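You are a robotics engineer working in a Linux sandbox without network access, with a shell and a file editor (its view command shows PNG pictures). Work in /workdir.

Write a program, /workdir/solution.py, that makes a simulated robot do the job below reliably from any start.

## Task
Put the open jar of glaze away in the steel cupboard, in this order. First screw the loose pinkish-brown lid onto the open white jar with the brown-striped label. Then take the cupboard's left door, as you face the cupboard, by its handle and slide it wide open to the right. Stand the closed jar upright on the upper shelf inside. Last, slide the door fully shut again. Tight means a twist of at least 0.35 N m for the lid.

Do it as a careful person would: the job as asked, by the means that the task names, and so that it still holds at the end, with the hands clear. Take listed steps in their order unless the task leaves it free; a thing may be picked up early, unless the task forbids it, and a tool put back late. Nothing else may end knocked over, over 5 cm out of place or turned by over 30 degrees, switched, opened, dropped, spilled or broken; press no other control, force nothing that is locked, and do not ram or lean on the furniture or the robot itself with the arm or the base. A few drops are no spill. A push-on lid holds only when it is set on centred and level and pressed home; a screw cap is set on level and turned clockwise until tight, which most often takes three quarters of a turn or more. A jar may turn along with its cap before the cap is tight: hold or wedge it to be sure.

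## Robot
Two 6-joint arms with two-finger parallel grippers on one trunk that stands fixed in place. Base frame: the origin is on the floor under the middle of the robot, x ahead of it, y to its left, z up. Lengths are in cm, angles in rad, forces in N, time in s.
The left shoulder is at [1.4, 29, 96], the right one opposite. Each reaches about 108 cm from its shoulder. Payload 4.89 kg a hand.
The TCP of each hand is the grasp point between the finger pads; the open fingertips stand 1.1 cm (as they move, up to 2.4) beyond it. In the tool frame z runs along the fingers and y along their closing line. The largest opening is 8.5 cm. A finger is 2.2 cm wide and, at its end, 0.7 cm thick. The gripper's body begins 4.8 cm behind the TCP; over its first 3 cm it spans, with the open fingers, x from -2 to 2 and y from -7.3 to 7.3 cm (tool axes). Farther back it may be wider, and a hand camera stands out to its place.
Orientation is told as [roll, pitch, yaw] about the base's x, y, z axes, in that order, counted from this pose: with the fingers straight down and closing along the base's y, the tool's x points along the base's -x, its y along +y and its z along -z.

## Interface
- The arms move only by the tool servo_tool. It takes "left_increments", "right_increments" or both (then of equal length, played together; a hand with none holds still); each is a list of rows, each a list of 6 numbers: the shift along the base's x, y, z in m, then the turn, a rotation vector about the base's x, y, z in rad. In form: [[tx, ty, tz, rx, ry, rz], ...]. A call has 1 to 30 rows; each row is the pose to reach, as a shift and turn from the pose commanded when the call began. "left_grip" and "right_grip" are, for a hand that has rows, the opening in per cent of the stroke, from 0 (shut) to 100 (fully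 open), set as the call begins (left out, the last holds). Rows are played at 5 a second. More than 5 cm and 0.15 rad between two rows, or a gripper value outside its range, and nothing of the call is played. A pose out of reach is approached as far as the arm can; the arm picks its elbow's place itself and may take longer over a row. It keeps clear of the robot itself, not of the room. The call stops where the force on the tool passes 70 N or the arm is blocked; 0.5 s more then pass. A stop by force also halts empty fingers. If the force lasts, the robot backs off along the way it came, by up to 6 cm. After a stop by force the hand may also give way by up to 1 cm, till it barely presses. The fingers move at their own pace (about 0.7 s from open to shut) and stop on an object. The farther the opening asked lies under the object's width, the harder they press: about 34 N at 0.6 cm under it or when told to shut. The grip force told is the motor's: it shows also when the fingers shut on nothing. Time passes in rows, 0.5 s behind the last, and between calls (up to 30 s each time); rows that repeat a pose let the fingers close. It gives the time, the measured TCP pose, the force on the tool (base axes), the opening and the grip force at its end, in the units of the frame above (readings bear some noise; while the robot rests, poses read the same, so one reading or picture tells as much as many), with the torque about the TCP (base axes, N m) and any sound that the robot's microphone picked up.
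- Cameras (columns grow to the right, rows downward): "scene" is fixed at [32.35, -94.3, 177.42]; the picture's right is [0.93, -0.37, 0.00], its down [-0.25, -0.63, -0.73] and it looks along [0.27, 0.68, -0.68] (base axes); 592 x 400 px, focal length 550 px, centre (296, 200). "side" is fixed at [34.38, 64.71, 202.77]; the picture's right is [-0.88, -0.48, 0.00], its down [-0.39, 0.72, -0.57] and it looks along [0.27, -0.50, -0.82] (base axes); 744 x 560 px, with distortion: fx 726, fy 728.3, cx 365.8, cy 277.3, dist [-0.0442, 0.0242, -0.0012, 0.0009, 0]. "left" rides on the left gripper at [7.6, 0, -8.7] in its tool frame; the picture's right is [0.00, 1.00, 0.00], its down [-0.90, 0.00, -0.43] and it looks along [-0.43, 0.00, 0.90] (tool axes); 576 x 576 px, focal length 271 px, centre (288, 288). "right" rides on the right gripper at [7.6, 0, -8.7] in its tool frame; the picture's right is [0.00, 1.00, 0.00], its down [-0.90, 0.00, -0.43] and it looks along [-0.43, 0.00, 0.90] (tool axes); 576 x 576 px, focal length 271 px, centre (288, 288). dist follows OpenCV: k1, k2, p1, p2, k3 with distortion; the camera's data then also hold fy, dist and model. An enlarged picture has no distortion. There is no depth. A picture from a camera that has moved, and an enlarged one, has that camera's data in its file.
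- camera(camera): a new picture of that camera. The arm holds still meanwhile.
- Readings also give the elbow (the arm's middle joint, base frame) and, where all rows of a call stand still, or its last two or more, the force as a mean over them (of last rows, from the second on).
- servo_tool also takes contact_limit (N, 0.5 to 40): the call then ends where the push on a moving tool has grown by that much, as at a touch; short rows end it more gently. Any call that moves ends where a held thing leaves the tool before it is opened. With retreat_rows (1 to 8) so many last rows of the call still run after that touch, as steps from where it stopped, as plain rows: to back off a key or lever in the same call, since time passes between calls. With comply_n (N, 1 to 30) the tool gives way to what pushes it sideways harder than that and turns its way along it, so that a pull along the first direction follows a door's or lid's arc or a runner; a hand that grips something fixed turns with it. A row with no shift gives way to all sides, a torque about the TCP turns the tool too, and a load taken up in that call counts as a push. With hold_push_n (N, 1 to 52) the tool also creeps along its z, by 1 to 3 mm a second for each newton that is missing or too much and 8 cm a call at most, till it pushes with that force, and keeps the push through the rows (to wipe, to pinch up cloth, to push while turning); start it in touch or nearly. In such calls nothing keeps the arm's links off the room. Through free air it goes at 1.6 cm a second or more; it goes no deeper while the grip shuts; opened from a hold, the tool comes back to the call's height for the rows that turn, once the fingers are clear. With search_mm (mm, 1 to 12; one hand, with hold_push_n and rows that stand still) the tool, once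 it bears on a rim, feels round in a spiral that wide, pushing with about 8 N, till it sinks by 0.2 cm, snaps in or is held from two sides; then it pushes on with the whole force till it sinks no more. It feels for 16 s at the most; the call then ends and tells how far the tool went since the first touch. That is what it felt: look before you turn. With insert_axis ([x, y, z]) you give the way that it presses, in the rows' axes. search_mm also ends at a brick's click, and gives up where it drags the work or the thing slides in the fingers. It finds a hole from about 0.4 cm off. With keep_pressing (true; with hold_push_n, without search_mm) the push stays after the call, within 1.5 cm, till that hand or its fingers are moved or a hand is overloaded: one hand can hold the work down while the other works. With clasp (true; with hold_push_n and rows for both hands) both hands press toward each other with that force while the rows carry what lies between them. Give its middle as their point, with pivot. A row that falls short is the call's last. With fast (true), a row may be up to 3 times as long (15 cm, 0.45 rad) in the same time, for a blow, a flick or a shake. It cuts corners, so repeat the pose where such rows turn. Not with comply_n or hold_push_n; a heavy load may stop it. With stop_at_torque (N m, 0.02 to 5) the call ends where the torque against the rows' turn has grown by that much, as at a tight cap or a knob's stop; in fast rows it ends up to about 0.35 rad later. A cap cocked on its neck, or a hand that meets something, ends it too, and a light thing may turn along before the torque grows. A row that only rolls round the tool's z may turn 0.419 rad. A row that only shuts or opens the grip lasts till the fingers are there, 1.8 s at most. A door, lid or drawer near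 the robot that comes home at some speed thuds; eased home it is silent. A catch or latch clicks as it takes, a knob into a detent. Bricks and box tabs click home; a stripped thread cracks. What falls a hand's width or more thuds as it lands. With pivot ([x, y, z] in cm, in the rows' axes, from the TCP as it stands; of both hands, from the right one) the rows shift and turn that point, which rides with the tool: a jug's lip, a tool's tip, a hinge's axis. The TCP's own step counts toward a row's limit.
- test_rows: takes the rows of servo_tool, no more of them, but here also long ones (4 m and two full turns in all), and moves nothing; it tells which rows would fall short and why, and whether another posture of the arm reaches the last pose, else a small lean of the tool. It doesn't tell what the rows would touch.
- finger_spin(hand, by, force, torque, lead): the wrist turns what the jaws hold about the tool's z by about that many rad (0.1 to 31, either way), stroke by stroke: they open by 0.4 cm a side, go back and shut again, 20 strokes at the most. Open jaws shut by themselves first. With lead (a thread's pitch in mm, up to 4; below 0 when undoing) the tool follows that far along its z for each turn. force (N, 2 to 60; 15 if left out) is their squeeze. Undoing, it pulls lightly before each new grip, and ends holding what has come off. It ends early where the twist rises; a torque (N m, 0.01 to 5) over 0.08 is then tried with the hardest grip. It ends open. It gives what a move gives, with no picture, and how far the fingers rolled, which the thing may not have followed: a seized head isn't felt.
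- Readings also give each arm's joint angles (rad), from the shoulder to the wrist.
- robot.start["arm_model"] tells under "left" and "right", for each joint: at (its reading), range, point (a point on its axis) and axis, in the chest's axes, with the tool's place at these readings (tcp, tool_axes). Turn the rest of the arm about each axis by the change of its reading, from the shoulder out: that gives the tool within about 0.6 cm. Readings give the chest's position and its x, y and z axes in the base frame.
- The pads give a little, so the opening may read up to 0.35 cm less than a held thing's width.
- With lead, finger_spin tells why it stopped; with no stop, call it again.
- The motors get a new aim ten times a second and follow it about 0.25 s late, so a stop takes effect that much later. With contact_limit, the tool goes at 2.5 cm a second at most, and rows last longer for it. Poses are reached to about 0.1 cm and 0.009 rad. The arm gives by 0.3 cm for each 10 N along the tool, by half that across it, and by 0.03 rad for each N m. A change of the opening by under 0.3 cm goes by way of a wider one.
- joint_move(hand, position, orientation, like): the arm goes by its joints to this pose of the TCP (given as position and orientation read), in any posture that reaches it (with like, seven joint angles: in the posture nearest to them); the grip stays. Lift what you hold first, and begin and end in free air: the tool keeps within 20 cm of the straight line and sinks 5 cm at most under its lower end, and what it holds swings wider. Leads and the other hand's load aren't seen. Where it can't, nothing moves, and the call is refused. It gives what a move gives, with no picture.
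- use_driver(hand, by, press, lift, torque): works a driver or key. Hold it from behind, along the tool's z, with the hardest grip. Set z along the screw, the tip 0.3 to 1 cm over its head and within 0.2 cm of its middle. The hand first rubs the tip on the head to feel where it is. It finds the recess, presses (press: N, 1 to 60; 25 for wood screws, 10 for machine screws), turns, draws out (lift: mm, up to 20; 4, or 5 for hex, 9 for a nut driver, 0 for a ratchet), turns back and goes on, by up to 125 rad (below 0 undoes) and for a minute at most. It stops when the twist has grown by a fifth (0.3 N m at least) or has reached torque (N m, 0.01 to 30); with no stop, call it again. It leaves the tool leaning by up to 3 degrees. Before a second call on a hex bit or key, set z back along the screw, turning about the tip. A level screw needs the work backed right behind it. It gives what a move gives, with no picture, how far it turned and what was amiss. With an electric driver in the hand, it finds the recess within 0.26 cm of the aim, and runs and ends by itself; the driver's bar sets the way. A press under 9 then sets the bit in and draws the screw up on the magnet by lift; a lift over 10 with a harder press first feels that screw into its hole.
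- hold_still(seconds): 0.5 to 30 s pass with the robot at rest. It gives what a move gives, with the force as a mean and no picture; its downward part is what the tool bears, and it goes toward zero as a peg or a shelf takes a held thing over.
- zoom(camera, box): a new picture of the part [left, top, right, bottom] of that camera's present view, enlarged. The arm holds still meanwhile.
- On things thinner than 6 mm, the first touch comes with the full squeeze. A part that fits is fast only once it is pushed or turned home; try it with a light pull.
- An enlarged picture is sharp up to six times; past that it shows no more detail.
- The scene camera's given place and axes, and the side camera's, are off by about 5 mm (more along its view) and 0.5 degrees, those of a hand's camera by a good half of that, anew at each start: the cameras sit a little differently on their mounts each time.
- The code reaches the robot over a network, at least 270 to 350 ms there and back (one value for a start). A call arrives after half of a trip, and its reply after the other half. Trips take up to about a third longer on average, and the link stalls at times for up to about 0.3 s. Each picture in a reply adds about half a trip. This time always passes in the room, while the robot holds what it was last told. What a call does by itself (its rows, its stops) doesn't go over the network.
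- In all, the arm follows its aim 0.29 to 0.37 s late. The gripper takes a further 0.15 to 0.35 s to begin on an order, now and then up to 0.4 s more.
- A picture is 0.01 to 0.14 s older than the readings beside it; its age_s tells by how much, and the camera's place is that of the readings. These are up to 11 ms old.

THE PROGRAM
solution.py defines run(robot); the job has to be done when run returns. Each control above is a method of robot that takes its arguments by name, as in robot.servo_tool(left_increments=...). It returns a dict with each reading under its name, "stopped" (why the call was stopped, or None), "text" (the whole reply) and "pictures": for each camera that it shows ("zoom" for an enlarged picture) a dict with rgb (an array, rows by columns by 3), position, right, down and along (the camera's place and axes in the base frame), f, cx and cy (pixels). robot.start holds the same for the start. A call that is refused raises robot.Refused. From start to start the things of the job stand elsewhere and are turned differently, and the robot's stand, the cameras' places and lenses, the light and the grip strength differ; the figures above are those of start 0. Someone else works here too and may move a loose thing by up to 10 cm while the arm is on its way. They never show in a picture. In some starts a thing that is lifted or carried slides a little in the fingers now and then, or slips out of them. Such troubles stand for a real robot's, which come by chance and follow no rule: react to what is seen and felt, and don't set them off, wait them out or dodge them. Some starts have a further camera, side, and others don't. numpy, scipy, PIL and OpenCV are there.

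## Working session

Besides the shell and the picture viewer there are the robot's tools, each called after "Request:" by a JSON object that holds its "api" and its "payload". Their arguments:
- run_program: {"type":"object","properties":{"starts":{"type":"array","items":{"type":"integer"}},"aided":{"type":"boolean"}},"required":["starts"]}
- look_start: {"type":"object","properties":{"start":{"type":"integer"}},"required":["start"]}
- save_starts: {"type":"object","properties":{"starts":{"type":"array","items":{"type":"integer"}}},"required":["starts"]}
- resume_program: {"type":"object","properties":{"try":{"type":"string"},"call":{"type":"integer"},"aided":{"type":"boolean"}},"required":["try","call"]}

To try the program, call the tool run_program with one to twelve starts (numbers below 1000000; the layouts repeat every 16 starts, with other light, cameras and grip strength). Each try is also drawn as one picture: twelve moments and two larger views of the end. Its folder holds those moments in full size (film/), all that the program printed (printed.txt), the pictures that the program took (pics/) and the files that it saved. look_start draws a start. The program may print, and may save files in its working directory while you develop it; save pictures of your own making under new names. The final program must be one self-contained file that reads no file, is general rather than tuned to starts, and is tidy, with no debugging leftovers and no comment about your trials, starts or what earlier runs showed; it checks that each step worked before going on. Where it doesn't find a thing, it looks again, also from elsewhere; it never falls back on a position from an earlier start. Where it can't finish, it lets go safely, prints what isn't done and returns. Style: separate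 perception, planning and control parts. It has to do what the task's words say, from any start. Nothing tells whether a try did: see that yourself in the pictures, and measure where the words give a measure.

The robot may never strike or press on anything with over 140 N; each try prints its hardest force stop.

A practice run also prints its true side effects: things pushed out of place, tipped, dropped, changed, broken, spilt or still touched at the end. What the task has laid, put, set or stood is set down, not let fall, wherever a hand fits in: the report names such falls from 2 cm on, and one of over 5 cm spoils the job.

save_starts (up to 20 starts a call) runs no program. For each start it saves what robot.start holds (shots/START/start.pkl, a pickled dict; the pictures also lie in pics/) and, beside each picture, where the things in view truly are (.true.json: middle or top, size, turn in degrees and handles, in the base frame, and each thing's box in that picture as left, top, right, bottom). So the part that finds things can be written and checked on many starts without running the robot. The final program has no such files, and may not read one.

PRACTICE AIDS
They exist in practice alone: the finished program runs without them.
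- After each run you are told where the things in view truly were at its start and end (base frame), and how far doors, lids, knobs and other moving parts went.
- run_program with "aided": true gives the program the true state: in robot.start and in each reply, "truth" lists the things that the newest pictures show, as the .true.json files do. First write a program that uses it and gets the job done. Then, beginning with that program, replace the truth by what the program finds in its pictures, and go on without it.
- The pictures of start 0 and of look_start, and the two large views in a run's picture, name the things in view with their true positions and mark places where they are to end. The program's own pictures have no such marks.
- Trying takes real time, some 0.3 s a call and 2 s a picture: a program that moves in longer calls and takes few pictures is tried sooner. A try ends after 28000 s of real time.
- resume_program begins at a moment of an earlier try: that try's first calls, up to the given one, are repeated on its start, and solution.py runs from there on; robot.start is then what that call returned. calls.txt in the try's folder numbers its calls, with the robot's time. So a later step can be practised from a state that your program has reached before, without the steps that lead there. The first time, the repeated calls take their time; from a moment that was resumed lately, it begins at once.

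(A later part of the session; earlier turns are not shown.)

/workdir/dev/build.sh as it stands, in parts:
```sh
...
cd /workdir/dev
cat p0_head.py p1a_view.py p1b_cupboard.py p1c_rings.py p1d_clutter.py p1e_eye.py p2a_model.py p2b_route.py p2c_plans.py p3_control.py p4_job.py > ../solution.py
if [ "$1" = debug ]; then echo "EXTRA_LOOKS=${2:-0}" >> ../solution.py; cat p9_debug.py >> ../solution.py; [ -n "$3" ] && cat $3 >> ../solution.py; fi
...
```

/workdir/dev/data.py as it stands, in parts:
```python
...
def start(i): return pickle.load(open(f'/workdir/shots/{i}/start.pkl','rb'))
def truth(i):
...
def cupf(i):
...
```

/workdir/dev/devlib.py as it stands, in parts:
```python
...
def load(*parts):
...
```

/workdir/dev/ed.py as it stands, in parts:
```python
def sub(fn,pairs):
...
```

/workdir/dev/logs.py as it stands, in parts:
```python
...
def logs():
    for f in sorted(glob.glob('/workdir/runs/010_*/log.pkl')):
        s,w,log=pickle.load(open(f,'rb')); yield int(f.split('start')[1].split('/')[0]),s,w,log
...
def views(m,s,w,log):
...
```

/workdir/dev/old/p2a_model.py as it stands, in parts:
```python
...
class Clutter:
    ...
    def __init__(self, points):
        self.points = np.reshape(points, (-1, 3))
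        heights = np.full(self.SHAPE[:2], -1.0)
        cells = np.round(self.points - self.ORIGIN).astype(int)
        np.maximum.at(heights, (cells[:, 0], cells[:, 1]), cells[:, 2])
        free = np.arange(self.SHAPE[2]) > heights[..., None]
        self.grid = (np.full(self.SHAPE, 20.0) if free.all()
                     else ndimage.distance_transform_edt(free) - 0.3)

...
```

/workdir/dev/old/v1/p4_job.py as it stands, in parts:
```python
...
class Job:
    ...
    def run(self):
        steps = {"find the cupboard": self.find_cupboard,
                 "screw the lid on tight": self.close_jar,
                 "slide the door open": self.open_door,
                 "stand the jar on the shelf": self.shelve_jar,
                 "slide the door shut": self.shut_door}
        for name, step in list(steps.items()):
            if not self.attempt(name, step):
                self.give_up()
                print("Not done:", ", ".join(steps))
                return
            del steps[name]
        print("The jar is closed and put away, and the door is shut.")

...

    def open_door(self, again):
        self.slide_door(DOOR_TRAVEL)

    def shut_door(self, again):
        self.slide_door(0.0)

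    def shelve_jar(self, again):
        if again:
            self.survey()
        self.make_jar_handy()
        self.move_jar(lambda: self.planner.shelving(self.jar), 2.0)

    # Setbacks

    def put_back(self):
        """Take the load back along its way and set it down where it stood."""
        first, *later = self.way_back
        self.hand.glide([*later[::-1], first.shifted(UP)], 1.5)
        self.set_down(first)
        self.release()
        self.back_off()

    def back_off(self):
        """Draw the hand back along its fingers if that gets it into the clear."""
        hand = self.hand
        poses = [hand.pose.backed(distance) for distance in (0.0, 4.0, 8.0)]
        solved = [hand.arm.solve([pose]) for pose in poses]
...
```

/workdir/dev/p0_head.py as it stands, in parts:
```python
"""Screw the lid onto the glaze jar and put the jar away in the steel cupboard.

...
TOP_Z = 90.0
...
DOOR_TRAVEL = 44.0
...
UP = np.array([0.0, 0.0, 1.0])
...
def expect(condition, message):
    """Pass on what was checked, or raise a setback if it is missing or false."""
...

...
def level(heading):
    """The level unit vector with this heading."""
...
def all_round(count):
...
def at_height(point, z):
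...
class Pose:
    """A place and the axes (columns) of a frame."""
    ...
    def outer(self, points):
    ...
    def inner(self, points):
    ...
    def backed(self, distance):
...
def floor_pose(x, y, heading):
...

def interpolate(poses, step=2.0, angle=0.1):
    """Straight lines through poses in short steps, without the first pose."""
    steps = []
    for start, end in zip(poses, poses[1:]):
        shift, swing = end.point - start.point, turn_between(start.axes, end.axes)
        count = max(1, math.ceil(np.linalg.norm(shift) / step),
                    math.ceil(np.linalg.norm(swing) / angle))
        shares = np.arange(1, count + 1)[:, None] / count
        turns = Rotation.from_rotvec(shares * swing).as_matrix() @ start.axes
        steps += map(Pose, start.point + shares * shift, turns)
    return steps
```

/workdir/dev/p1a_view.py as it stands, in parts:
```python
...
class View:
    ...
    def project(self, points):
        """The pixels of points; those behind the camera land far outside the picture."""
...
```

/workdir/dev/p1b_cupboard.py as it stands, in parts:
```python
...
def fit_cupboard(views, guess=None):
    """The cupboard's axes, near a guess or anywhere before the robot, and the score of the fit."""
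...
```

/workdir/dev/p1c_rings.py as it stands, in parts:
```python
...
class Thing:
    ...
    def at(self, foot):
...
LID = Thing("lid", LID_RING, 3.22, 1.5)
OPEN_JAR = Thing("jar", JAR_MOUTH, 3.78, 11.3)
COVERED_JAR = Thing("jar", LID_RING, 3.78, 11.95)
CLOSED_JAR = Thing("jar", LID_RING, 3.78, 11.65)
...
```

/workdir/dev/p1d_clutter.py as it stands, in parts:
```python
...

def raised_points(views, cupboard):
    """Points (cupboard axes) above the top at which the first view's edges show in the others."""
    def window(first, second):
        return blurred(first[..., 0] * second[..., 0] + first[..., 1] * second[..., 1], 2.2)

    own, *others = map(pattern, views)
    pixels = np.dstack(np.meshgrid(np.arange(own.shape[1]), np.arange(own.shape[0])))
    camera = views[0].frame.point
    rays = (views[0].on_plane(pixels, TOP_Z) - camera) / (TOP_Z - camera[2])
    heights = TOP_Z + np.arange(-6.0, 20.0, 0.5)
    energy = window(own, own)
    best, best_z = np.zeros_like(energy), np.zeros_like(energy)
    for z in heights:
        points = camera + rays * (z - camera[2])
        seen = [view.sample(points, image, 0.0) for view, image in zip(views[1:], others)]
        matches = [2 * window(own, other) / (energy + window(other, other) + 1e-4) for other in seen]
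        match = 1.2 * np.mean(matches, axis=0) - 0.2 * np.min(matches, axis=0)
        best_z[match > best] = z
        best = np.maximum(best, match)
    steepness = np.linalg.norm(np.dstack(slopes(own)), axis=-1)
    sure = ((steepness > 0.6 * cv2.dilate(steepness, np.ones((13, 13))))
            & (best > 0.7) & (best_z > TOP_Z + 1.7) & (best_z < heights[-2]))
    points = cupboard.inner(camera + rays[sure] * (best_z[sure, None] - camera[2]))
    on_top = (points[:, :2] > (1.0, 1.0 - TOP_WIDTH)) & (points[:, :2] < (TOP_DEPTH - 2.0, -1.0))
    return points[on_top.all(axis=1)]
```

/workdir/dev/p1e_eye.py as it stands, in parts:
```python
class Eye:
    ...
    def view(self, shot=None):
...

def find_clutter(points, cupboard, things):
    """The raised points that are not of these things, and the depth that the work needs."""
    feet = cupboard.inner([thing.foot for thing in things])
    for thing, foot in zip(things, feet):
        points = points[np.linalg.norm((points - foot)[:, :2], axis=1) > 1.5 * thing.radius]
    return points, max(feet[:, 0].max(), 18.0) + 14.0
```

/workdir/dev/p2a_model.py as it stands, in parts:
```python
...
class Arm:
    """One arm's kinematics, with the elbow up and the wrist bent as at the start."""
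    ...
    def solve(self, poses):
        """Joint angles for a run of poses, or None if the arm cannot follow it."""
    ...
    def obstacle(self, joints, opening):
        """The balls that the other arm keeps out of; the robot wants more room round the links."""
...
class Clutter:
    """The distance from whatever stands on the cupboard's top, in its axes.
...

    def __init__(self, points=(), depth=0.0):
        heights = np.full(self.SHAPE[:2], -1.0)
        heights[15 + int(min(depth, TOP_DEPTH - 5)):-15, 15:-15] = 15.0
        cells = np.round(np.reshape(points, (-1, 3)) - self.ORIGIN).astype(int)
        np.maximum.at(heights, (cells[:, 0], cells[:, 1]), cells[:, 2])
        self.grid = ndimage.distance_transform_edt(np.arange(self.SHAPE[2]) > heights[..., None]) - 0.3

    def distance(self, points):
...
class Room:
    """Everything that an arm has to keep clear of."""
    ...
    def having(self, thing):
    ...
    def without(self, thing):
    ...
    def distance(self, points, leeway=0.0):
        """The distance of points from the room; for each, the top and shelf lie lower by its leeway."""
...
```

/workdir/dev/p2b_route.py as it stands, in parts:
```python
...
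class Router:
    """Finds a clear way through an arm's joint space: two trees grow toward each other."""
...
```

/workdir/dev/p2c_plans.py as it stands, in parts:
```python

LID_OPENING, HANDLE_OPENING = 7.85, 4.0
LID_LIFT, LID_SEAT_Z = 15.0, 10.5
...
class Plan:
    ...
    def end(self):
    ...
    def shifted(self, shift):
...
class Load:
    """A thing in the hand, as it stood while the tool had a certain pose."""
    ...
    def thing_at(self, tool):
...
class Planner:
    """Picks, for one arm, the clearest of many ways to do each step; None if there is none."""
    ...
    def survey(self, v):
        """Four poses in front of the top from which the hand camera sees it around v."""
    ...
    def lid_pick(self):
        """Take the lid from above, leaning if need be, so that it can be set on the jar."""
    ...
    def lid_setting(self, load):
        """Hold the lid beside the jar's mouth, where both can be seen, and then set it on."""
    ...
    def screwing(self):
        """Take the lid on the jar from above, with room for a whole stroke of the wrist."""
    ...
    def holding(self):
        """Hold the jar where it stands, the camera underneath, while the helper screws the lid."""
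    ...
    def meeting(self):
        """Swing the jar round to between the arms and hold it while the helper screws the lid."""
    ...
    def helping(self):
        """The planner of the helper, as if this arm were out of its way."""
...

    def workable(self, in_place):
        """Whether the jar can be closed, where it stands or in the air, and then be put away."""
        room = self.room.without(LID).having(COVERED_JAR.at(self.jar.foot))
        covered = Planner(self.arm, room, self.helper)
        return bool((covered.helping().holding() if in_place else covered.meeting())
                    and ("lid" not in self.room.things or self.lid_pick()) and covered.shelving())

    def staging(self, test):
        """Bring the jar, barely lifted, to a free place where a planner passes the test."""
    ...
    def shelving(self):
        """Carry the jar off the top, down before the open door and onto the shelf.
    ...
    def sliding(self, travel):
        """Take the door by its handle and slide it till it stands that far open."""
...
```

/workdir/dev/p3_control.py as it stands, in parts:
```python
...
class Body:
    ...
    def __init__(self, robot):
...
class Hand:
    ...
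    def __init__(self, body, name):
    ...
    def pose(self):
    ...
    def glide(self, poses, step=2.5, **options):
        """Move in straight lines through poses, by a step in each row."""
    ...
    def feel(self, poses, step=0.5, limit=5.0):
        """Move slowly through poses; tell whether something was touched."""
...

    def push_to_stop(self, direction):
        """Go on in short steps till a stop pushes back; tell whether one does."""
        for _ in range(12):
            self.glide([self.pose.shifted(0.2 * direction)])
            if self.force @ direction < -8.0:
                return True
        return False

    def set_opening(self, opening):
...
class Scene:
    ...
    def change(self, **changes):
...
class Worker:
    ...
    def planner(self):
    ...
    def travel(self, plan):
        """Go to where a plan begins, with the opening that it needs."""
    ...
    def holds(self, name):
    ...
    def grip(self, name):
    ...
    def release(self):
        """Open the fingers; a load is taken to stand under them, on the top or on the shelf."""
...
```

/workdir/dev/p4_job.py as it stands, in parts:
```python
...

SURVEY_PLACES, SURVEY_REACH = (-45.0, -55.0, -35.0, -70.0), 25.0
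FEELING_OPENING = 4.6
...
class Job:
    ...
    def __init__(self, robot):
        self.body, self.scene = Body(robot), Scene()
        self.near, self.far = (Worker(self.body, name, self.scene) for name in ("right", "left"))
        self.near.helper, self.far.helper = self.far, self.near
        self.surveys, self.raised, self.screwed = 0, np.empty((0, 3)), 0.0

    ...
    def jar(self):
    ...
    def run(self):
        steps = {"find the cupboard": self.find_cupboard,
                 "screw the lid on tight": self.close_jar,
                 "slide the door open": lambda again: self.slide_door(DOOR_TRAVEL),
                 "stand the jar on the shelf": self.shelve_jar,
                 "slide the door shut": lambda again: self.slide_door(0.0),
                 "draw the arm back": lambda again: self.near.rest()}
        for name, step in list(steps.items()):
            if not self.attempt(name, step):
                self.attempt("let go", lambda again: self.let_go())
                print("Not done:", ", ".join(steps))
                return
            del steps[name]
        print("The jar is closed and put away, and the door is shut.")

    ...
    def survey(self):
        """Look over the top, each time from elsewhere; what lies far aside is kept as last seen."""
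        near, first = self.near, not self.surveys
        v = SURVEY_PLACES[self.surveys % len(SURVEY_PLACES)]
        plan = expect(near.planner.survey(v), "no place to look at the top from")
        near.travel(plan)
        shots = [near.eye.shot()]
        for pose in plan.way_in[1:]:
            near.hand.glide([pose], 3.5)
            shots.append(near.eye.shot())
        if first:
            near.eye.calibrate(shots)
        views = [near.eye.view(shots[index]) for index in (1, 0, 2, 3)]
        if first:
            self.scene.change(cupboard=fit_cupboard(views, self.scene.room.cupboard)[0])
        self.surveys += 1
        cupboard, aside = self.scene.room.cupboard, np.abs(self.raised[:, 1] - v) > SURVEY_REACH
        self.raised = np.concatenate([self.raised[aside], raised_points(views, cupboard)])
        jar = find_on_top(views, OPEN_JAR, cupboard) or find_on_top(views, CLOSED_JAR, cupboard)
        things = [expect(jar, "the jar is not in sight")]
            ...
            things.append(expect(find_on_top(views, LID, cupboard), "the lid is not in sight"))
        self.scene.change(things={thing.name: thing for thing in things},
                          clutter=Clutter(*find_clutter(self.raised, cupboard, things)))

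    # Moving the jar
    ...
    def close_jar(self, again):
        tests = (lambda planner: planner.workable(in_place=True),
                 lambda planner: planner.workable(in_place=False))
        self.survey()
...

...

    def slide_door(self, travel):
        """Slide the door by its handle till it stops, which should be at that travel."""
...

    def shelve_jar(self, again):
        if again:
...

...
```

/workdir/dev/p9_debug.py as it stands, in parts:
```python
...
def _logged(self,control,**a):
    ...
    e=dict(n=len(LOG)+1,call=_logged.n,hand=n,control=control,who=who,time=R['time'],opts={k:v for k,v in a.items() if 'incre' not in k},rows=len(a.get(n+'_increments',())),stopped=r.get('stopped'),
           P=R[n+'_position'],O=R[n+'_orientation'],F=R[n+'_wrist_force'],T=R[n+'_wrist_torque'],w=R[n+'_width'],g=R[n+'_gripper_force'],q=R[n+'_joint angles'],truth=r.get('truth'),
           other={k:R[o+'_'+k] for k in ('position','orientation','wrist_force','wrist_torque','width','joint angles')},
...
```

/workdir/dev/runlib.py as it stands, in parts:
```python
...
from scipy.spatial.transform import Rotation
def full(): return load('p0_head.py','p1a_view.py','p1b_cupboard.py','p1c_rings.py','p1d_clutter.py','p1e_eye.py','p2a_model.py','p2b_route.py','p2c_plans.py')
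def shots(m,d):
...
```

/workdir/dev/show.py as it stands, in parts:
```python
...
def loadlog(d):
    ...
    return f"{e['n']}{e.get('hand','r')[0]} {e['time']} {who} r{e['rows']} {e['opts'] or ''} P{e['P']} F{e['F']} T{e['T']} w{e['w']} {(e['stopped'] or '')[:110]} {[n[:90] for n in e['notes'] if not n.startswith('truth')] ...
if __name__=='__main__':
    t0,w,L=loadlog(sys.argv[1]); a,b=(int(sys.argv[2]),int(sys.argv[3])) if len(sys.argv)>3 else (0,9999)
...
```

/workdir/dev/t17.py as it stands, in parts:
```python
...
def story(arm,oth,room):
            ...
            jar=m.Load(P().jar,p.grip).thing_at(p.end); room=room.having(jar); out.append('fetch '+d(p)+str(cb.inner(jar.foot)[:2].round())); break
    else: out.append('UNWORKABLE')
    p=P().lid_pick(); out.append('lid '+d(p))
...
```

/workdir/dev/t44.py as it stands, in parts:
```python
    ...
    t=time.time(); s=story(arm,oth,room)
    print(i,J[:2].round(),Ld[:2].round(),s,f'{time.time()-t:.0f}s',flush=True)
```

View /workdir/view/m.png

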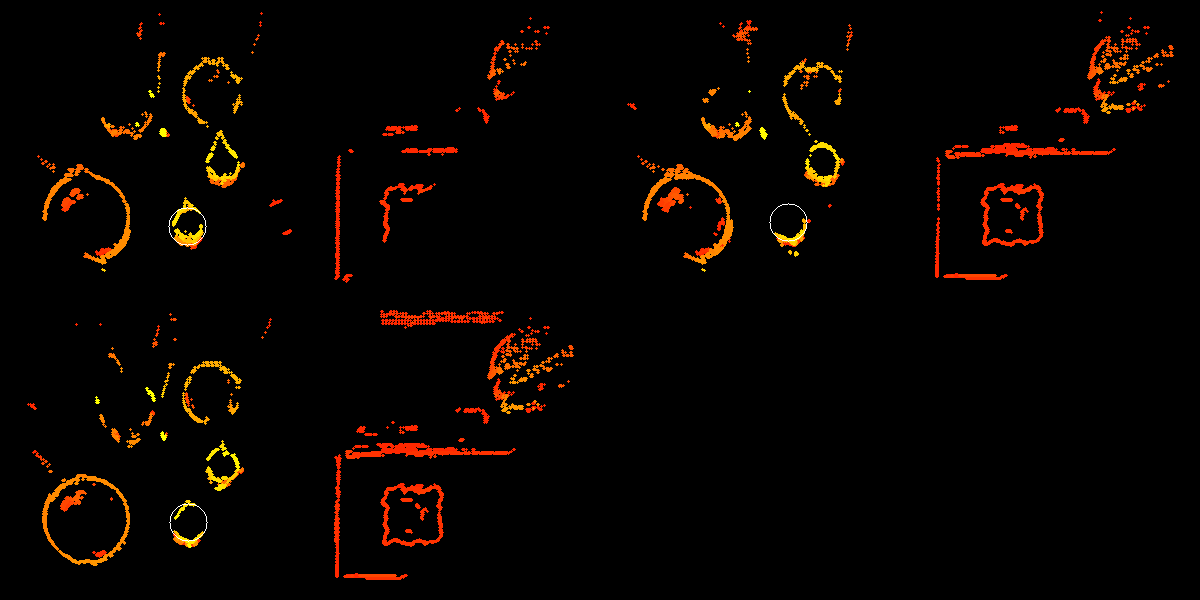

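```bash
cd /workdir/dev; python3 - <<'EOF'
from ed import sub
sub('p1d_clutter.py',[('''def raised_points(views, cupboard):
    """Points (cupboard axes) above the top at which the first view's edges show in the others."""
''','''def beside(view, things):
    """The pixels of a view that show none of these things."""
    mask = np.ones(view.rgb.shape[:2], np.uint8)
    for thing in things:
        rim = (thing.radius + 1.5) * np.array([level(angle) for angle in all_round(16)])
        corners = view.project(np.concatenate([thing.foot + rim, thing.top + UP + rim]))
        cv2.fillConvexPoly(mask, cv2.convexHull(corners.astype(np.int32)), 0)
    return mask > 0


def find_clutter(views, cupboard, things):
    """Points (cupboard axes) of whatever stands on the top beside these things.

    They are where the first view's edges show in the other views too.
    """
'''),
('''            & (best > 0.7) & (best_z > TOP_Z + 1.7) & (best_z < heights[-2]))
''','''            & (best > 0.7) & (best_z > TOP_Z + 1.7) & (best_z < heights[-2])
            & beside(views[0], things))
''')])
s=open('p1e_eye.py').read(); open('p1e_eye.py','w').write(s[:s.index('\n\ndef find_clutter')])
sub('p2a_model.py',[('''    def __init__(self, points=(), depth=0.0):
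        heights''','''    def __init__(self, points=(), depth=0.0):
        self.points = np.reshape(points, (-1, 3))
        heights'''),('np.round(np.reshape(points, (-1, 3)) - self.ORIGIN)','np.round(self.points - self.ORIGIN)')])
sub('p2c_plans.py',[('LID_OPENING, HANDLE_OPENING = 7.85, 4.0','LID_OPENING, HANDLE_OPENING = 7.85, 5.0'),
('''    def workable(self, in_place):
        """Whether the jar can be closed, where it stands or in the air, and then be put away."""
        room = self.room.without(LID).having(COVERED_JAR.at(self.jar.foot))
        covered = Planner(self.arm, room, self.helper)
        return bool((covered.helping().holding() if in_place else covered.meeting())
                    and ("lid" not in self.room.things or self.lid_pick()) and covered.shelving())
''','''    def workable(self, in_place, least_score=-math.inf):
        """Whether the jar can be closed, where it stands or in the air, and then be put away."""
        room = self.room.without(LID).having(COVERED_JAR.at(self.jar.foot))
        covered = Planner(self.arm, room, self.helper)
        hold = covered.helping().holding() if in_place else covered.meeting()
        return bool(hold and hold.score > least_score
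                    and ("lid" not in self.room.things or self.lid_pick()) and covered.shelving())
''')])
sub('p3_control.py',[('''    def push_to_stop(self, direction):
        """Go on in short steps till a stop pushes back; tell whether one does."""
        for _ in range(12):
            self.glide([self.pose.shifted(0.2 * direction)])
            if self.force @ direction < -8.0:
                return True
        return False
''','''    def ease_home(self, farthest, direction):
        """Creep toward a pose till a stop pushes back; tell whether one does."""
        for _ in range(5):
            if not self.feel([farthest], 0.1, 8.0):
                break
            for _ in range(3):
                self.glide([self.pose.shifted(0.2 * direction)], 0.05)
                if self.force @ direction < -8.0:
                    return True
        return False
''')])
sub('p4_job.py',[
('SURVEY_PLACES, SURVEY_REACH = (-45.0, -55.0, -35.0, -70.0), 25.0','SURVEY_PLACES, SURVEY_REACH = (-45.0, -55.0, -35.0), 28.0'),
('self.surveys, self.raised, self.screwed = 0, np.empty((0, 3)), 0.0','self.surveys, self.screwed, self.door_shut = 0, 0.0, 0.0'),
('''                 "slide the door open": lambda again: self.slide_door(DOOR_TRAVEL),''','''                 "slide the door open": self.open_door,'''),
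('''lambda again: self.slide_door(0.0),''','''lambda again: self.slide_door(self.door_shut, 0.5),'''),
('''            self.scene.change(cupboard=fit_cupboard(views, self.scene.room.cupboard)[0])
''','''            rough = self.scene.room.cupboard
            self.scene.change(cupboard=halfway(rough, fit_cupboard(views, rough)[0]))
'''),
('''        cupboard, aside = self.scene.room.cupboard, np.abs(self.raised[:, 1] - v) > SURVEY_REACH
        self.raised = np.concatenate([self.raised[aside], raised_points(views, cupboard)])
''','''        cupboard, earlier = self.scene.room.cupboard, self.scene.room.clutter.points
'''),
('''        self.scene.change(things={thing.name: thing for thing in things},
                          clutter=Clutter(*find_clutter(self.raised, cupboard, things)))
''','''        aside = earlier[np.abs(earlier[:, 1] - v) > SURVEY_REACH]
        depth = max(18.0, *(cupboard.inner(thing.foot)[0] for thing in things)) + 14.0
        clutter = Clutter([*aside, *find_clutter(views, cupboard, things)], depth)
        self.scene.change(things={thing.name: thing for thing in things}, clutter=clutter)
'''),
('''        tests = (lambda planner: planner.workable(in_place=True),
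''','''        tests = (lambda planner: planner.workable(in_place=True, least_score=Planner.AMPLE_GAP),
                 lambda planner: planner.workable(in_place=True),
'''),
])
s=open('p4_job.py').read(); a=s.index('    def slide_door'); b=s.index('    def shelve_jar')
s=s[:a]+'''    def open_door(self, again):
        """Open the door up to its stop, which tells more exactly where it will be shut."""
        self.slide_door(DOOR_TRAVEL, 1.8)
        self.door_shut = self.scene.room.door - DOOR_TRAVEL

    def slide_door(self, travel, tolerance):
        """Slide the door by its handle till it stops, which should be at about that travel."""
        near, hand = self.near, self.near.hand
        plan = expect(near.planner.sliding(travel), "the arm cannot get at the door's handle")
        near.travel(plan)
        expect(not hand.feel([plan.grip]), "the hand met something on its way to the handle")
        near.grip("handle")
        along = -self.scene.room.cupboard.axes[:, 1]
        onward = along * np.sign(travel - DOOR_TRAVEL / 2)
        try:
            hand.glide([plan.end.shifted(-2.0 * onward)], 2.0)
            stopped = hand.ease_home(plan.end.shifted(2.5 * onward), onward)
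        finally:
            door = travel + (hand.pose.point - plan.end.point) @ along
            self.scene.change(door=door)
        expect(near.holds("handle"), "the handle has left the fingers")
        expect(stopped and abs(door - travel) < tolerance, f"the door stands {door:.1f} cm open")
        near.release()
        hand.glide([hand.pose.shifted(plan.way_out[0].point - plan.end.point)])

'''+s[b:]
open('p4_job.py','w').write(s)
sub('p0_head.py',[('''def interpolate(poses''','''def halfway(first, second):
    """The mean of two poses on the floor."""
    return floor_pose(*(first.point + second.point)[:2] / 2, (first.heading + second.heading) / 2)


def interpolate(poses''')])
EOF
cat > story.py <<'EOF'
from logs import *
import dataclasses,sys,time,os
from dataclasses import replace
m=load('p0_head.py','p1a_view.py','p1b_cupboard.py','p1c_rings.py','p1d_clutter.py','p1e_eye.py','p2a_model.py','p2b_route.py','p2c_plans.py')
def points(i):
    """clutter points of a layout from a logged first survey"""
    fn=f'/tmp/clut{i}.pkl'
    if not os.path.exists(fn):
        from runlib import shots,loadlog
        d=sorted(f for f in glob.glob('/workdir/runs/02[2-9]_*') if int(f.split('start')[-1])%16==i and os.path.exists(f+'/log.pkl'))[-1]
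        V=[v for v in shots(m,d) if v.who.endswith('survey')][:4]; e=loadlog(d)[2][V[-1].n]; K={1.5:m.LID,11.3:m.OPEN_JAR}
        pickle.dump(m.find_clutter([V[j] for j in (1,0,2,3)],m.Pose(*e['cup']),[K[h].at(f) for h,f in e['things'].values()]),open(fn,'wb'))
    return pickle.load(open(fn,'rb'))
def setup(i,dj=(0,0,0),dl=(0,0,0)):
    s=start(i); o,R,yaw=cupf(i); cb=m.Pose(o,R); jar=m.OPEN_JAR.at(m.at_height(truth(i)['glaze jar']['centre'],90)+dj); lid=m.LID.at(cb.outer([17,-57,90])+dl)
    w='left' if i==2 else 'right'; o='right' if i==2 else 'left'
    q={w:np.delete(s[w+'_joint angles'],2),o:m.REST}
    return m.Arm(w,s),m.Arm(o,s),q,m.Room(cb,m.Clutter(points(i),max(18,cb.inner(jar.foot)[0],cb.inner(lid.foot)[0])+14),{'jar':jar,'lid':lid})
class Fail(Exception): pass
def story(near,far,q,room):
    cb=room.cupboard; out=[]; other={near:far,far:near}
    def R(a): return replace(room,parked=other[a].obstacle(q[other[a].name],8.5))
    def P(a=near): return m.Planner(a,R(a),other[a])
    def need(p,tag):
        if not p: raise Fail('NO '+tag)
        return p
    def go(a,j,tag,op=8.5,load=()):
        need(m.Router(R(a),a,q[a.name],j,op,load).corners(),'WAY '+tag); q[a.name]=j
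    def do(a,p,tag,op=8.5,load=()):
        need(p,tag); go(a,p.joints,tag,op,load); out.append(f'{tag} {p.score:.1f}')
        q[a.name]=a.solve([[p.grip,*p.way_on,*p.way_out][-1]])[0]; return p
    def handy(*tests):
        nonlocal room
        for t in tests:
            if t(P()): return
            p=P().staging(t)
            if p:
                do(near,p,'stage'); room=room.having(m.Load(P().jar,p.grip).thing_at(p.end)); out.append(str(cb.inner(P().jar.foot)[:2].round())); return
        raise Fail('UNWORKABLE')
    tests=(lambda p:p.workable(True,3.0),lambda p:p.workable(True),lambda p:p.workable(False))
    try:
        do(near,P().survey(-45),'survey'); out.pop(); handy(*tests)
        p=do(near,P().lid_pick(),'lid'); L=m.Load(room.things['lid'],p.grip); room=room.without(m.LID)
        do(near,P().lid_setting(L),'set',6.4,L.balls); room=room.having(m.COVERED_JAR.at(P().jar.foot)); handy(*tests)
        h=P().helping().holding()
        if h:
            go(near,h.partner.joints,'wait',7.9); h=do(far,P(far).holding(),'hold'); p=do(near,P().screwing(),'screw',7.9)
            q[near.name]=near.solve([p.end.backed(8)])[0] if near.solve([p.end.backed(8)]) is not None else q[near.name]
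            q[far.name]=far.solve([h.grip.backed(8)])[0]; go(far,m.REST,'far rest')
        else:
            h=do(near,P().meeting(),'meet'); jar=P().jar; room=room.having(m.Load(jar,h.grip).thing_at(h.end)); do(far,P(far).screwing(),'screw'); go(far,m.REST,'far rest',7.9)
            room=room.having(jar); q[near.name]=near.solve([h.grip.backed(8)])[0]
        room=room.having(m.CLOSED_JAR.at(P().jar.foot))
        do(near,P().sliding(44),'open',7.9); room=replace(room,door=44); handy(m.Planner.shelving)
        p=do(near,P().shelving(),'shelf',5); out.append(f'dip{math.asin(-p.way_on[2].axes[2,2])-math.asin(-p.grip.axes[2,2]):.2f}'); room=room.having(m.Load(P().jar,p.grip).thing_at(p.end))
        do(near,P().sliding(0),'shut'); room=replace(room,door=0); go(near,m.REST,'rest',5)
    except Fail as f: out.append('FAIL '+str(f))
    return ' '.join(out)
if __name__=='__main__':
  if sys.argv[1]=='plain':
    for i in map(int,sys.argv[2:]) if sys.argv[2:] else range(16):
        a=setup(i); t=time.time(); print(i,a[3].cupboard.inner(a[3].things['jar'].foot)[:2].round(),story(*a),f'{time.time()-t:.0f}s',flush=True)
  else:
    for k in range(int(sys.argv[1]),int(sys.argv[2]),int(sys.argv[3]) if sys.argv[3:] else 1):
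        i=k%16; rng=np.random.default_rng(k)
        while True:
            a=rng.uniform(0,6.283); r=rng.uniform(3,10); d=np.array([r*np.cos(a),r*np.sin(a),0]); which=rng.random()<0.65
            A=setup(i,*((d,(0,0,0)) if which else ((0,0,0),d))); room=A[3]; cb=room.cupboard
            J,Ld=(cb.inner(room.things[n].foot) for n in('jar','lid'))
            if which and J[0]<3 or np.linalg.norm((J-Ld)[:2])<8: continue
            if (room.clutter.distance(np.array([J+(0,0,6),J+(0,0,11),Ld+(0,0,2)]))<(5,5,4)).any(): continue
            break
        t=time.time(); s=story(*A); print(k,i,J[:2].round(),Ld[:2].round(),s,f'{time.time()-t:.0f}s',flush=True)
EOF
python3 story.py plain
```

```text
0 [ 16. -45.] stage 2.9 [  8. -45.] lid 2.6 set 2.9 hold 5.1 screw 2.8 open 1.4 shelf 2.7 dip0.00 shut 1.4 7s
1 [  5. -51.] lid 1.9 set 3.0 hold 5.1 screw 2.7 open 1.3 shelf 1.4 dip0.00 shut 1.3 5s
2 [ 23. -37.] stage 1.1 [  8. -48.] lid 3.0 set 3.0 meet 3.3 screw 1.0 open 1.2 shelf 2.3 dip0.00 shut 1.2 16s
3 [ 19. -47.] stage 2.4 [  6. -51.] lid 1.1 set 3.0 hold 3.3 screw 2.6 open 1.4 shelf 2.0 dip-0.00 shut 1.4 5s
4 [  6. -43.] lid 2.6 set 2.9 hold 5.9 screw 2.9 open 1.4 shelf 2.4 dip0.00 shut 1.4 6s
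5 [  4. -46.] lid 2.6 set 3.0 hold 5.9 screw 3.0 open 1.4 shelf 2.7 dip0.00 shut 1.4 6s
6 [  8. -33.] lid 2.6 set 2.9 hold 4.9 screw 2.6 open 1.4 shelf 2.8 dip0.00 shut 1.4 6s
7 [ 28. -51.] stage 1.0 [  8. -48.] lid 3.0 set 3.0 hold 4.8 screw 3.0 open 0.5 shelf 0.8 dip0.50 shut 0.5 9s
8 [ 11. -43.] stage 2.8 [  6. -48.] lid 2.6 set 3.0 hold 5.8 screw 3.0 open 1.4 shelf 2.4 dip0.00 shut 1.4 6s
9 [ 15. -38.] stage 2.9 [  8. -39.] lid 2.6 set 3.0 hold 5.1 screw 2.8 open 1.4 shelf 2.8 dip0.00 shut 1.4 6s
10 [  8. -40.] lid 2.6 set 3.0 hold 5.1 screw 2.8 open 1.4 shelf 2.8 dip0.00 shut 1.4 6s
11 [  5. -59.] lid 3.0 set 3.0 hold 5.8 screw 2.9 open 1.3 shelf 2.8 dip-0.00 shut 1.3 6s
12 [ 34. -30.] stage 0.5 [  8. -33.] lid 3.0 set 2.9 hold 5.1 screw 2.8 open 0.5 shelf 0.7 dip0.50 shut 0.5 9s
13 [  3. -55.] lid 2.6 set 3.0 hold 5.9 screw 3.0 open 1.2 shelf 1.9 dip0.00 shut 1.2 6s
14 [ 26. -39.] stage 2.2 [  8. -39.] lid 3.0 set 2.9 hold 5.1 screw 2.8 open 1.2 shelf 2.8 dip0.00 shut 1.2 6s
15 [  5. -33.] lid 2.6 set 2.9 hold 5.7 screw 2.7 open 1.4 shelf 2.7 dip0.00 shut 1.4 6s
```

```bash
cd /workdir/dev; ls; wc -l p*.py; cat build.sh; ls /workdir/runs | tail -15
```

```text
base.py
build.sh
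cuperr.py
data.py
devlib.py
ed.py
ex1.py
ex2.py
ex3.py
ex4.py
ex5.py
logs.py
mont.py
old
p0_head.py
p1a_view.py
p1b_cupboard.py
p1c_rings.py
p1d_clutter.py
p1e_eye.py
p2a_model.py
p2b_route.py
p2c_plans.py
p3_control.py
p4_job.py
p9_debug.py
replay.py
runlib.py
show.py
slides.py
story.py
t1.py
t10.py
t11.py
t12.py
t13.py
t14.py
t15.py
t16.py
t17.py
t18.py
t19.py
t2.py
t20.py
t21.py
t22.py
t23.py
t24.py
t25.py
t26.py
t27.py
t28.py
t29.py
t3.py
t30.py
t31.py
t32.py
t33.py
t34.py
t35.py
t36.py
t37.py
t38.py
t39.py
t4.py
t40.py
t41.py
t42.py
t43.py
t44.py
t45.py
t5.py
t6.py
t7.py
t8.py
t9.py
twists.py
x_probe.py
x_probe2.py
x_tight.py
  135 p0_head.py
  100 p1a_view.py
   67 p1b_cupboard.py
   87 p1c_rings.py
   48 p1d_clutter.py
   56 p1e_eye.py
  222 p2a_model.py
   66 p2b_route.py
  271 p2c_plans.py
  276 p3_control.py
  278 p4_job.py
   45 p9_debug.py
 1651 total
#!/bin/bash
cd /workdir/dev
cat p0_head.py p1a_view.py p1b_cupboard.py p1c_rings.py p1d_clutter.py p1e_eye.py p2a_model.py p2b_route.py p2c_plans.py p3_control.py p4_job.py > ../solution.py
if [ "$1" = debug ]; then echo "EXTRA_LOOKS=${2:-0}" >> ../solution.py; cat p9_debug.py >> ../solution.py; [ -n "$3" ] && cat $3 >> ../solution.py; fi
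python3 -c "import ast;ast.parse(open('/workdir/solution.py').read())"; wc -l ../solution.py
023_start4
023_start6
023_start7
023_start8
023_start9
024_start13
024_start14
024_start15
024_start2
024_start3
024_start5
024_start6
024_start7
024_start8
024_start9
```

```bash
cd /workdir/dev; cat p0_head.py p1a_view.py p1b_cupboard.py
```

```text
"""Screw the lid onto the glaze jar and put the jar away in the steel cupboard.

The program has four parts: perception (pictures to places), planning (places to
clear arm paths), control (paths to robot calls) and the job, which strings the
steps together and checks each one. Lengths are in cm and angles in rad.
"""

import itertools
import math
from dataclasses import dataclass, field, replace

import cv2
import numpy as np
from scipy import ndimage
from scipy.spatial.transform import Rotation

# ----------------------------------------------------------------------------
# Shapes of the things. The cupboard's axes start on the floor under the front
# left corner of its top: u runs into the cupboard, v to the left, z up.
# ----------------------------------------------------------------------------

TOP_Z = 90.0
TOP_DEPTH, TOP_WIDTH = 60.0, 120.0
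APRON_Z = 86.0
LINTEL_Z, SILL_Z = 84.0, 19.0
FRONT_U = 3.0
POST_V = (-1.5, -5.0)
DOOR_WIDTH = 56.8
DOOR_TRAVEL = 44.0
HANDLE = np.array([-0.6, -9.0, 63.0])
SHELF_U, SHELF_Z = 9.5, 54.5

FULL_OPENING = 8.5
FINGER_OUTLINE = (0.955, 4.18, 4.97, 0.98)
UP = np.array([0.0, 0.0, 1.0])
FINGERS_DOWN = np.diag([-1.0, 1.0, -1.0])


class Setback(Exception):
    """A step has not worked; the message says what was seen or felt."""


def expect(condition, message):
    """Pass on what was checked, or raise a setback if it is missing or false."""
    if not condition:
        raise Setback(message)
    return condition


def turn(axis, angle):
    """The matrix of a turn about a unit axis."""
    return Rotation.from_rotvec(np.asarray(axis, float) * angle).as_matrix()


def turn_between(start, end):
    """The rotation vector, in base axes, that takes one orientation to another."""
    return Rotation.from_matrix(end @ start.T).as_rotvec()


def level(heading):
    """The level unit vector with this heading."""
    return np.array([math.cos(heading), math.sin(heading), 0.0])


def all_round(count):
    return np.arange(count) * math.tau / count


def tool_axes(heading, pitch, roll=0.0):
    """Fingers along a heading, pitched down; with no roll the camera is on top."""
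    z = math.cos(pitch) * level(heading) - math.sin(pitch) * UP
    x = math.sin(pitch) * level(heading) + math.cos(pitch) * UP
    return np.column_stack([x, np.cross(z, x), z]) @ turn(UP, roll)


def at_height(point, z):
    return np.array([point[0], point[1], z], float)


def fingertip_reach(opening):
    """How far the fingertips stand beyond the TCP at an opening."""
    link, spread = 5.715, 3.75
    side = spread - (FULL_OPENING - opening) / 2
    return 1.1 + math.sqrt(link ** 2 - side ** 2) - math.sqrt(link ** 2 - spread ** 2)


@dataclass(frozen=True)
class Pose:
    """A place and the axes (columns) of a frame."""

    point: np.ndarray
    axes: np.ndarray

    def outer(self, points):
        return np.asarray(points, float) @ self.axes.T + self.point

    def inner(self, points):
        return (np.asarray(points, float) - self.point) @ self.axes

    def shifted(self, shift):
        return Pose(self.point + shift, self.axes)

    def backed(self, distance):
        return self.shifted(-distance * self.axes[:, 2])

    def turned(self, angle, centre):
        """This pose after a turn about the upright line through a point."""
        rotation = turn(UP, angle)
        return Pose(centre + rotation @ (self.point - centre), rotation @ self.axes)

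    @property
    def heading(self):
        return math.atan2(self.axes[1, 0], self.axes[0, 0])


def floor_pose(x, y, heading):
    return Pose(np.array([x, y, 0.0]), turn(UP, heading))


def halfway(first, second):
    """The mean of two poses on the floor."""
    return floor_pose(*(first.point + second.point)[:2] / 2, (first.heading + second.heading) / 2)


def interpolate(poses, step=2.0, angle=0.1):
    """Straight lines through poses in short steps, without the first pose."""
    steps = []
    for start, end in zip(poses, poses[1:]):
        shift, swing = end.point - start.point, turn_between(start.axes, end.axes)
        count = max(1, math.ceil(np.linalg.norm(shift) / step),
                    math.ceil(np.linalg.norm(swing) / angle))
        shares = np.arange(1, count + 1)[:, None] / count
        turns = Rotation.from_rotvec(shares * swing).as_matrix() @ start.axes
        steps += map(Pose, start.point + shares * shift, turns)
    return steps


# ----------------------------------------------------------------------------
# Perception: pictures become places
# ----------------------------------------------------------------------------

class View:
    """A picture with its camera."""

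    def __init__(self, picture, place=None):
        self.rgb = np.asarray(picture["rgb"], np.float32)
        axes = np.column_stack([picture[name] for name in ("right", "down", "along")])
        self.frame = Pose(np.array(picture["position"] if place is None else place), axes)
        self.focal = np.array([picture["f"], picture.get("fy") or picture["f"]])
        self.centre = np.array([picture["cx"], picture["cy"]]) - 0.5
        self.lens = picture.get("dist")

    def project(self, points):
        """The pixels of points; those behind the camera land far outside the picture."""
        local = self.frame.inner(points)
        flat = np.where(local[..., 2:] > 1.0, local[..., :2] / np.maximum(local[..., 2:], 1.0), 9.0)
        return self._distorted(np.clip(flat, -9.0, 9.0)) * self.focal + self.centre

    def on_plane(self, pixels, z):
        """The points at height z that show in these pixels."""
        flat = seen = (np.asarray(pixels, float) - self.centre) / self.focal
        for _ in range(4):
            flat = flat + seen - self._distorted(flat)
        rays = np.concatenate([flat, np.ones_like(flat[..., :1])], axis=-1) @ self.frame.axes.T
        return self.frame.point + rays * (z - self.frame.point[2]) / np.minimum(rays[..., 2:], -1e-3)

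    def sample(self, points, image=None, outside=np.nan):
        """The values of the picture, or of an image made from it, at points."""
        return look_up(self.rgb if image is None else image, self.project(points), outside)

    def _distorted(self, flat):
        if self.lens is None:
            return flat
        k1, k2, p1, p2, k3 = self.lens
        x, y = flat[..., 0], flat[..., 1]
        square = np.minimum(x * x + y * y, 1.0)
        gain = 1 + square * (k1 + square * (k2 + square * k3))
        return np.stack([x * gain + 2 * p1 * x * y + p2 * (square + 2 * x * x),
                         y * gain + 2 * p2 * x * y + p1 * (square + 2 * y * y)], axis=-1)


def look_up(image, pixels, outside):
    """An image's values at pixels, which come in rows and columns."""
    grid = pixels.astype(np.float32).reshape(-1, pixels.shape[-2], 2)
    values = cv2.remap(image, grid, None, cv2.INTER_LINEAR, borderValue=(outside,) * 4)
    return values.reshape(pixels.shape[:-1] + image.shape[2:])


def blurred(image, sigma):
    return cv2.GaussianBlur(image, (0, 0), sigma)


def slopes(image):
    """An image's change along its rows and down its columns."""
    return (cv2.Sobel(image, cv2.CV_32F, 1, 0, scale=0.125),
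            cv2.Sobel(image, cv2.CV_32F, 0, 1, scale=0.125))


def edge_field(view, tolerance):
    """Two channels that tell how clear the edge in each pixel is and how it runs."""
    across, down = slopes(blurred(np.log(view.rgb.mean(axis=-1) + 30.0), 0.8))
    doubled = np.dstack([across ** 2 - down ** 2, 2 * across * down])
    return blurred(doubled / (across ** 2 + down ** 2 + 0.012 ** 2)[..., None], tolerance)


def climb(scores, start, steps):
    """Hill climbing on ever finer grids: the best of the rows that scores rates, and its score."""
    offsets = np.array(list(itertools.product(range(-2, 3), repeat=len(start))))
    for step in steps:
        candidates = start + step * offsets
        rated = scores(candidates)
        start = candidates[rated.argmax()]
    return start, rated.max()


def camera_offset(view, tool):
    """How far a hand camera sits from its given place (tool axes), told by the open fingers."""
    side, pad, back, tip = FINGER_OUTLINE
    edges = [((side, pad + 0.1, tip), (side, back - 0.1, tip), (0, 0, 1)),
             ((0.9, pad, tip), (-0.4, pad, tip), (0, 0, 1)),
             ((-side, pad, tip - 0.6), (-side, pad, tip - 3.3), (0, -1, 0)),
             ((side, back, tip - 0.1), (side, back, tip - 0.6), (0, 1, 0))]
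    lines = [(np.linspace(first, last, 12), 0.04 * np.array(outward)) for first, last, outward in edges]
    outside = np.concatenate([line + outward for line, outward in lines])
    inside = np.concatenate([line - outward for line, outward in lines])
    outside, inside = (np.concatenate([half, half * (1, -1, 1)]) for half in (outside, inside))
    offset, grey = np.zeros(3), view.rgb.mean(axis=-1)
    for sigma, steps in ((4.0, (0.3, 0.2, 0.1)), (1.0, (0.05, 0.03, 0.02, 0.01, 0.005))):
        def contrast(offsets, image=blurred(grey, sigma)):
            bright, dark = (view.sample(tool.outer(points - offsets[:, None]), image, 0.0)
                            for points in (outside, inside))
            return (bright - dark).mean(axis=1)

        offset, _ = climb(contrast, offset, steps)
    return offset


def cupboard_edges():
    """Short strokes (first and last points) along the straight edges of the shut cupboard."""
    far, seam = -TOP_WIDTH, POST_V[1] - DOOR_WIDTH
    lines = [((0, 0, z), (0, far, z), 30) for z in (TOP_Z, APRON_Z)]
    lines += [((0, v, TOP_Z), (TOP_DEPTH, v, TOP_Z), 20) for v in (0, far)]
    lines += [((TOP_DEPTH, 0, TOP_Z), (TOP_DEPTH, far, TOP_Z), 20),
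              ((FRONT_U, POST_V[1], SILL_Z), (FRONT_U, far - POST_V[1], SILL_Z), 15)]
    lines += [((FRONT_U, v, SILL_Z), (FRONT_U, v, LINTEL_Z - 4), 14)
              for v in (*POST_V, seam, far - POST_V[0], far - POST_V[1])]
    points = [np.linspace(start, end, count + 1) for start, end, count in lines]
    return (np.concatenate([line[:-1] for line in points]),
            np.concatenate([line[1:] for line in points]))


def edge_scores(views, tolerance, strokes):
    """A function that tells how well the strokes fit the views with the cupboard at some places.

    A place is the middle of the front edge and, scaled to about as many cm, the heading.
    """
    fields = [edge_field(view, tolerance) for view in views]
    u, v, z = np.moveaxis(np.stack(strokes) + (0, TOP_WIDTH / 2, 0), -1, 0)

    def scores(places):
        x, y, heading = (places / (1, 1, TOP_DEPTH)).T[:, :, None, None]
        points = np.stack([x + u * np.cos(heading) - v * np.sin(heading),
                           y + u * np.sin(heading) + v * np.cos(heading), z + 0 * x], axis=-1)
        total = 0.0
        for view, edges in zip(views, fields):
            first, last = np.moveaxis(view.project(points), 1, 0)
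            doubled = 2 * np.arctan2(*(last - first).T[::-1]).T
            seen = look_up(edges, (first + last) / 2, 0.0)
            total -= (seen[..., 0] * np.cos(doubled) + seen[..., 1] * np.sin(doubled)).mean(axis=1)
        return total / len(views)

    return scores


def front_guesses(view):
    """Rows of places that would put the top's front edge on a straight line in the view."""
    grey = np.clip(1.5 * view.rgb.mean(axis=-1), 0, 255).astype(np.uint8)
    segments = cv2.createLineSegmentDetector().detect(grey)[0].reshape(-1, 2, 2)
    segments = segments[np.argsort(-np.linalg.norm(segments[:, 1] - segments[:, 0], axis=1))[:60]]
    for first, last in view.on_plane(segments, TOP_Z)[..., :2]:
        length, middle = np.linalg.norm(last - first), (first + last) / 2
        inward = (last - first)[::-1] * (1, -1) / length
        inward *= np.sign(inward @ middle)
        if 8.0 < length < 1.1 * TOP_WIDTH and 30.0 < inward @ middle < 120.0:
            slides = np.arange(-TOP_WIDTH / 2, TOP_WIDTH / 2, 2.0)[:, None] * inward[::-1] * (-1, 1)
            heading = math.atan2(inward[1], inward[0]) * TOP_DEPTH
            yield np.column_stack([middle + slides, np.full(len(slides), heading)])


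def fit_cupboard(views, guess=None):
    """The cupboard's axes, near a guess or anywhere before the robot, and the score of the fit."""
    rough, fine = (edge_scores(views, tolerance, cupboard_edges()) for tolerance in (2.5, 1.0))
    if guess is None:
        rated = [(rough(places), places) for view in views for places in front_guesses(view)]
        rated.sort(key=lambda entry: -entry[0].max())
        starts = [climb(rough, places[scores.argmax()], (1.5, 1.0))[0] for scores, places in rated[:12]]
    else:
        starts = [np.array([*guess.outer((0, -TOP_WIDTH / 2, 0))[:2], guess.heading * TOP_DEPTH])]
    fits = [climb(fine, climb(rough, start, (0.6, 0.4))[0], (0.3, 0.15, 0.05)) for start in starts]
    (x, y, heading), score = max(fits, key=lambda fit: fit[1], default=(np.zeros(3), 0.0))
    middle = floor_pose(x, y, heading / TOP_DEPTH)
    return middle.shifted(middle.axes[:, 1] * TOP_WIDTH / 2), score
```

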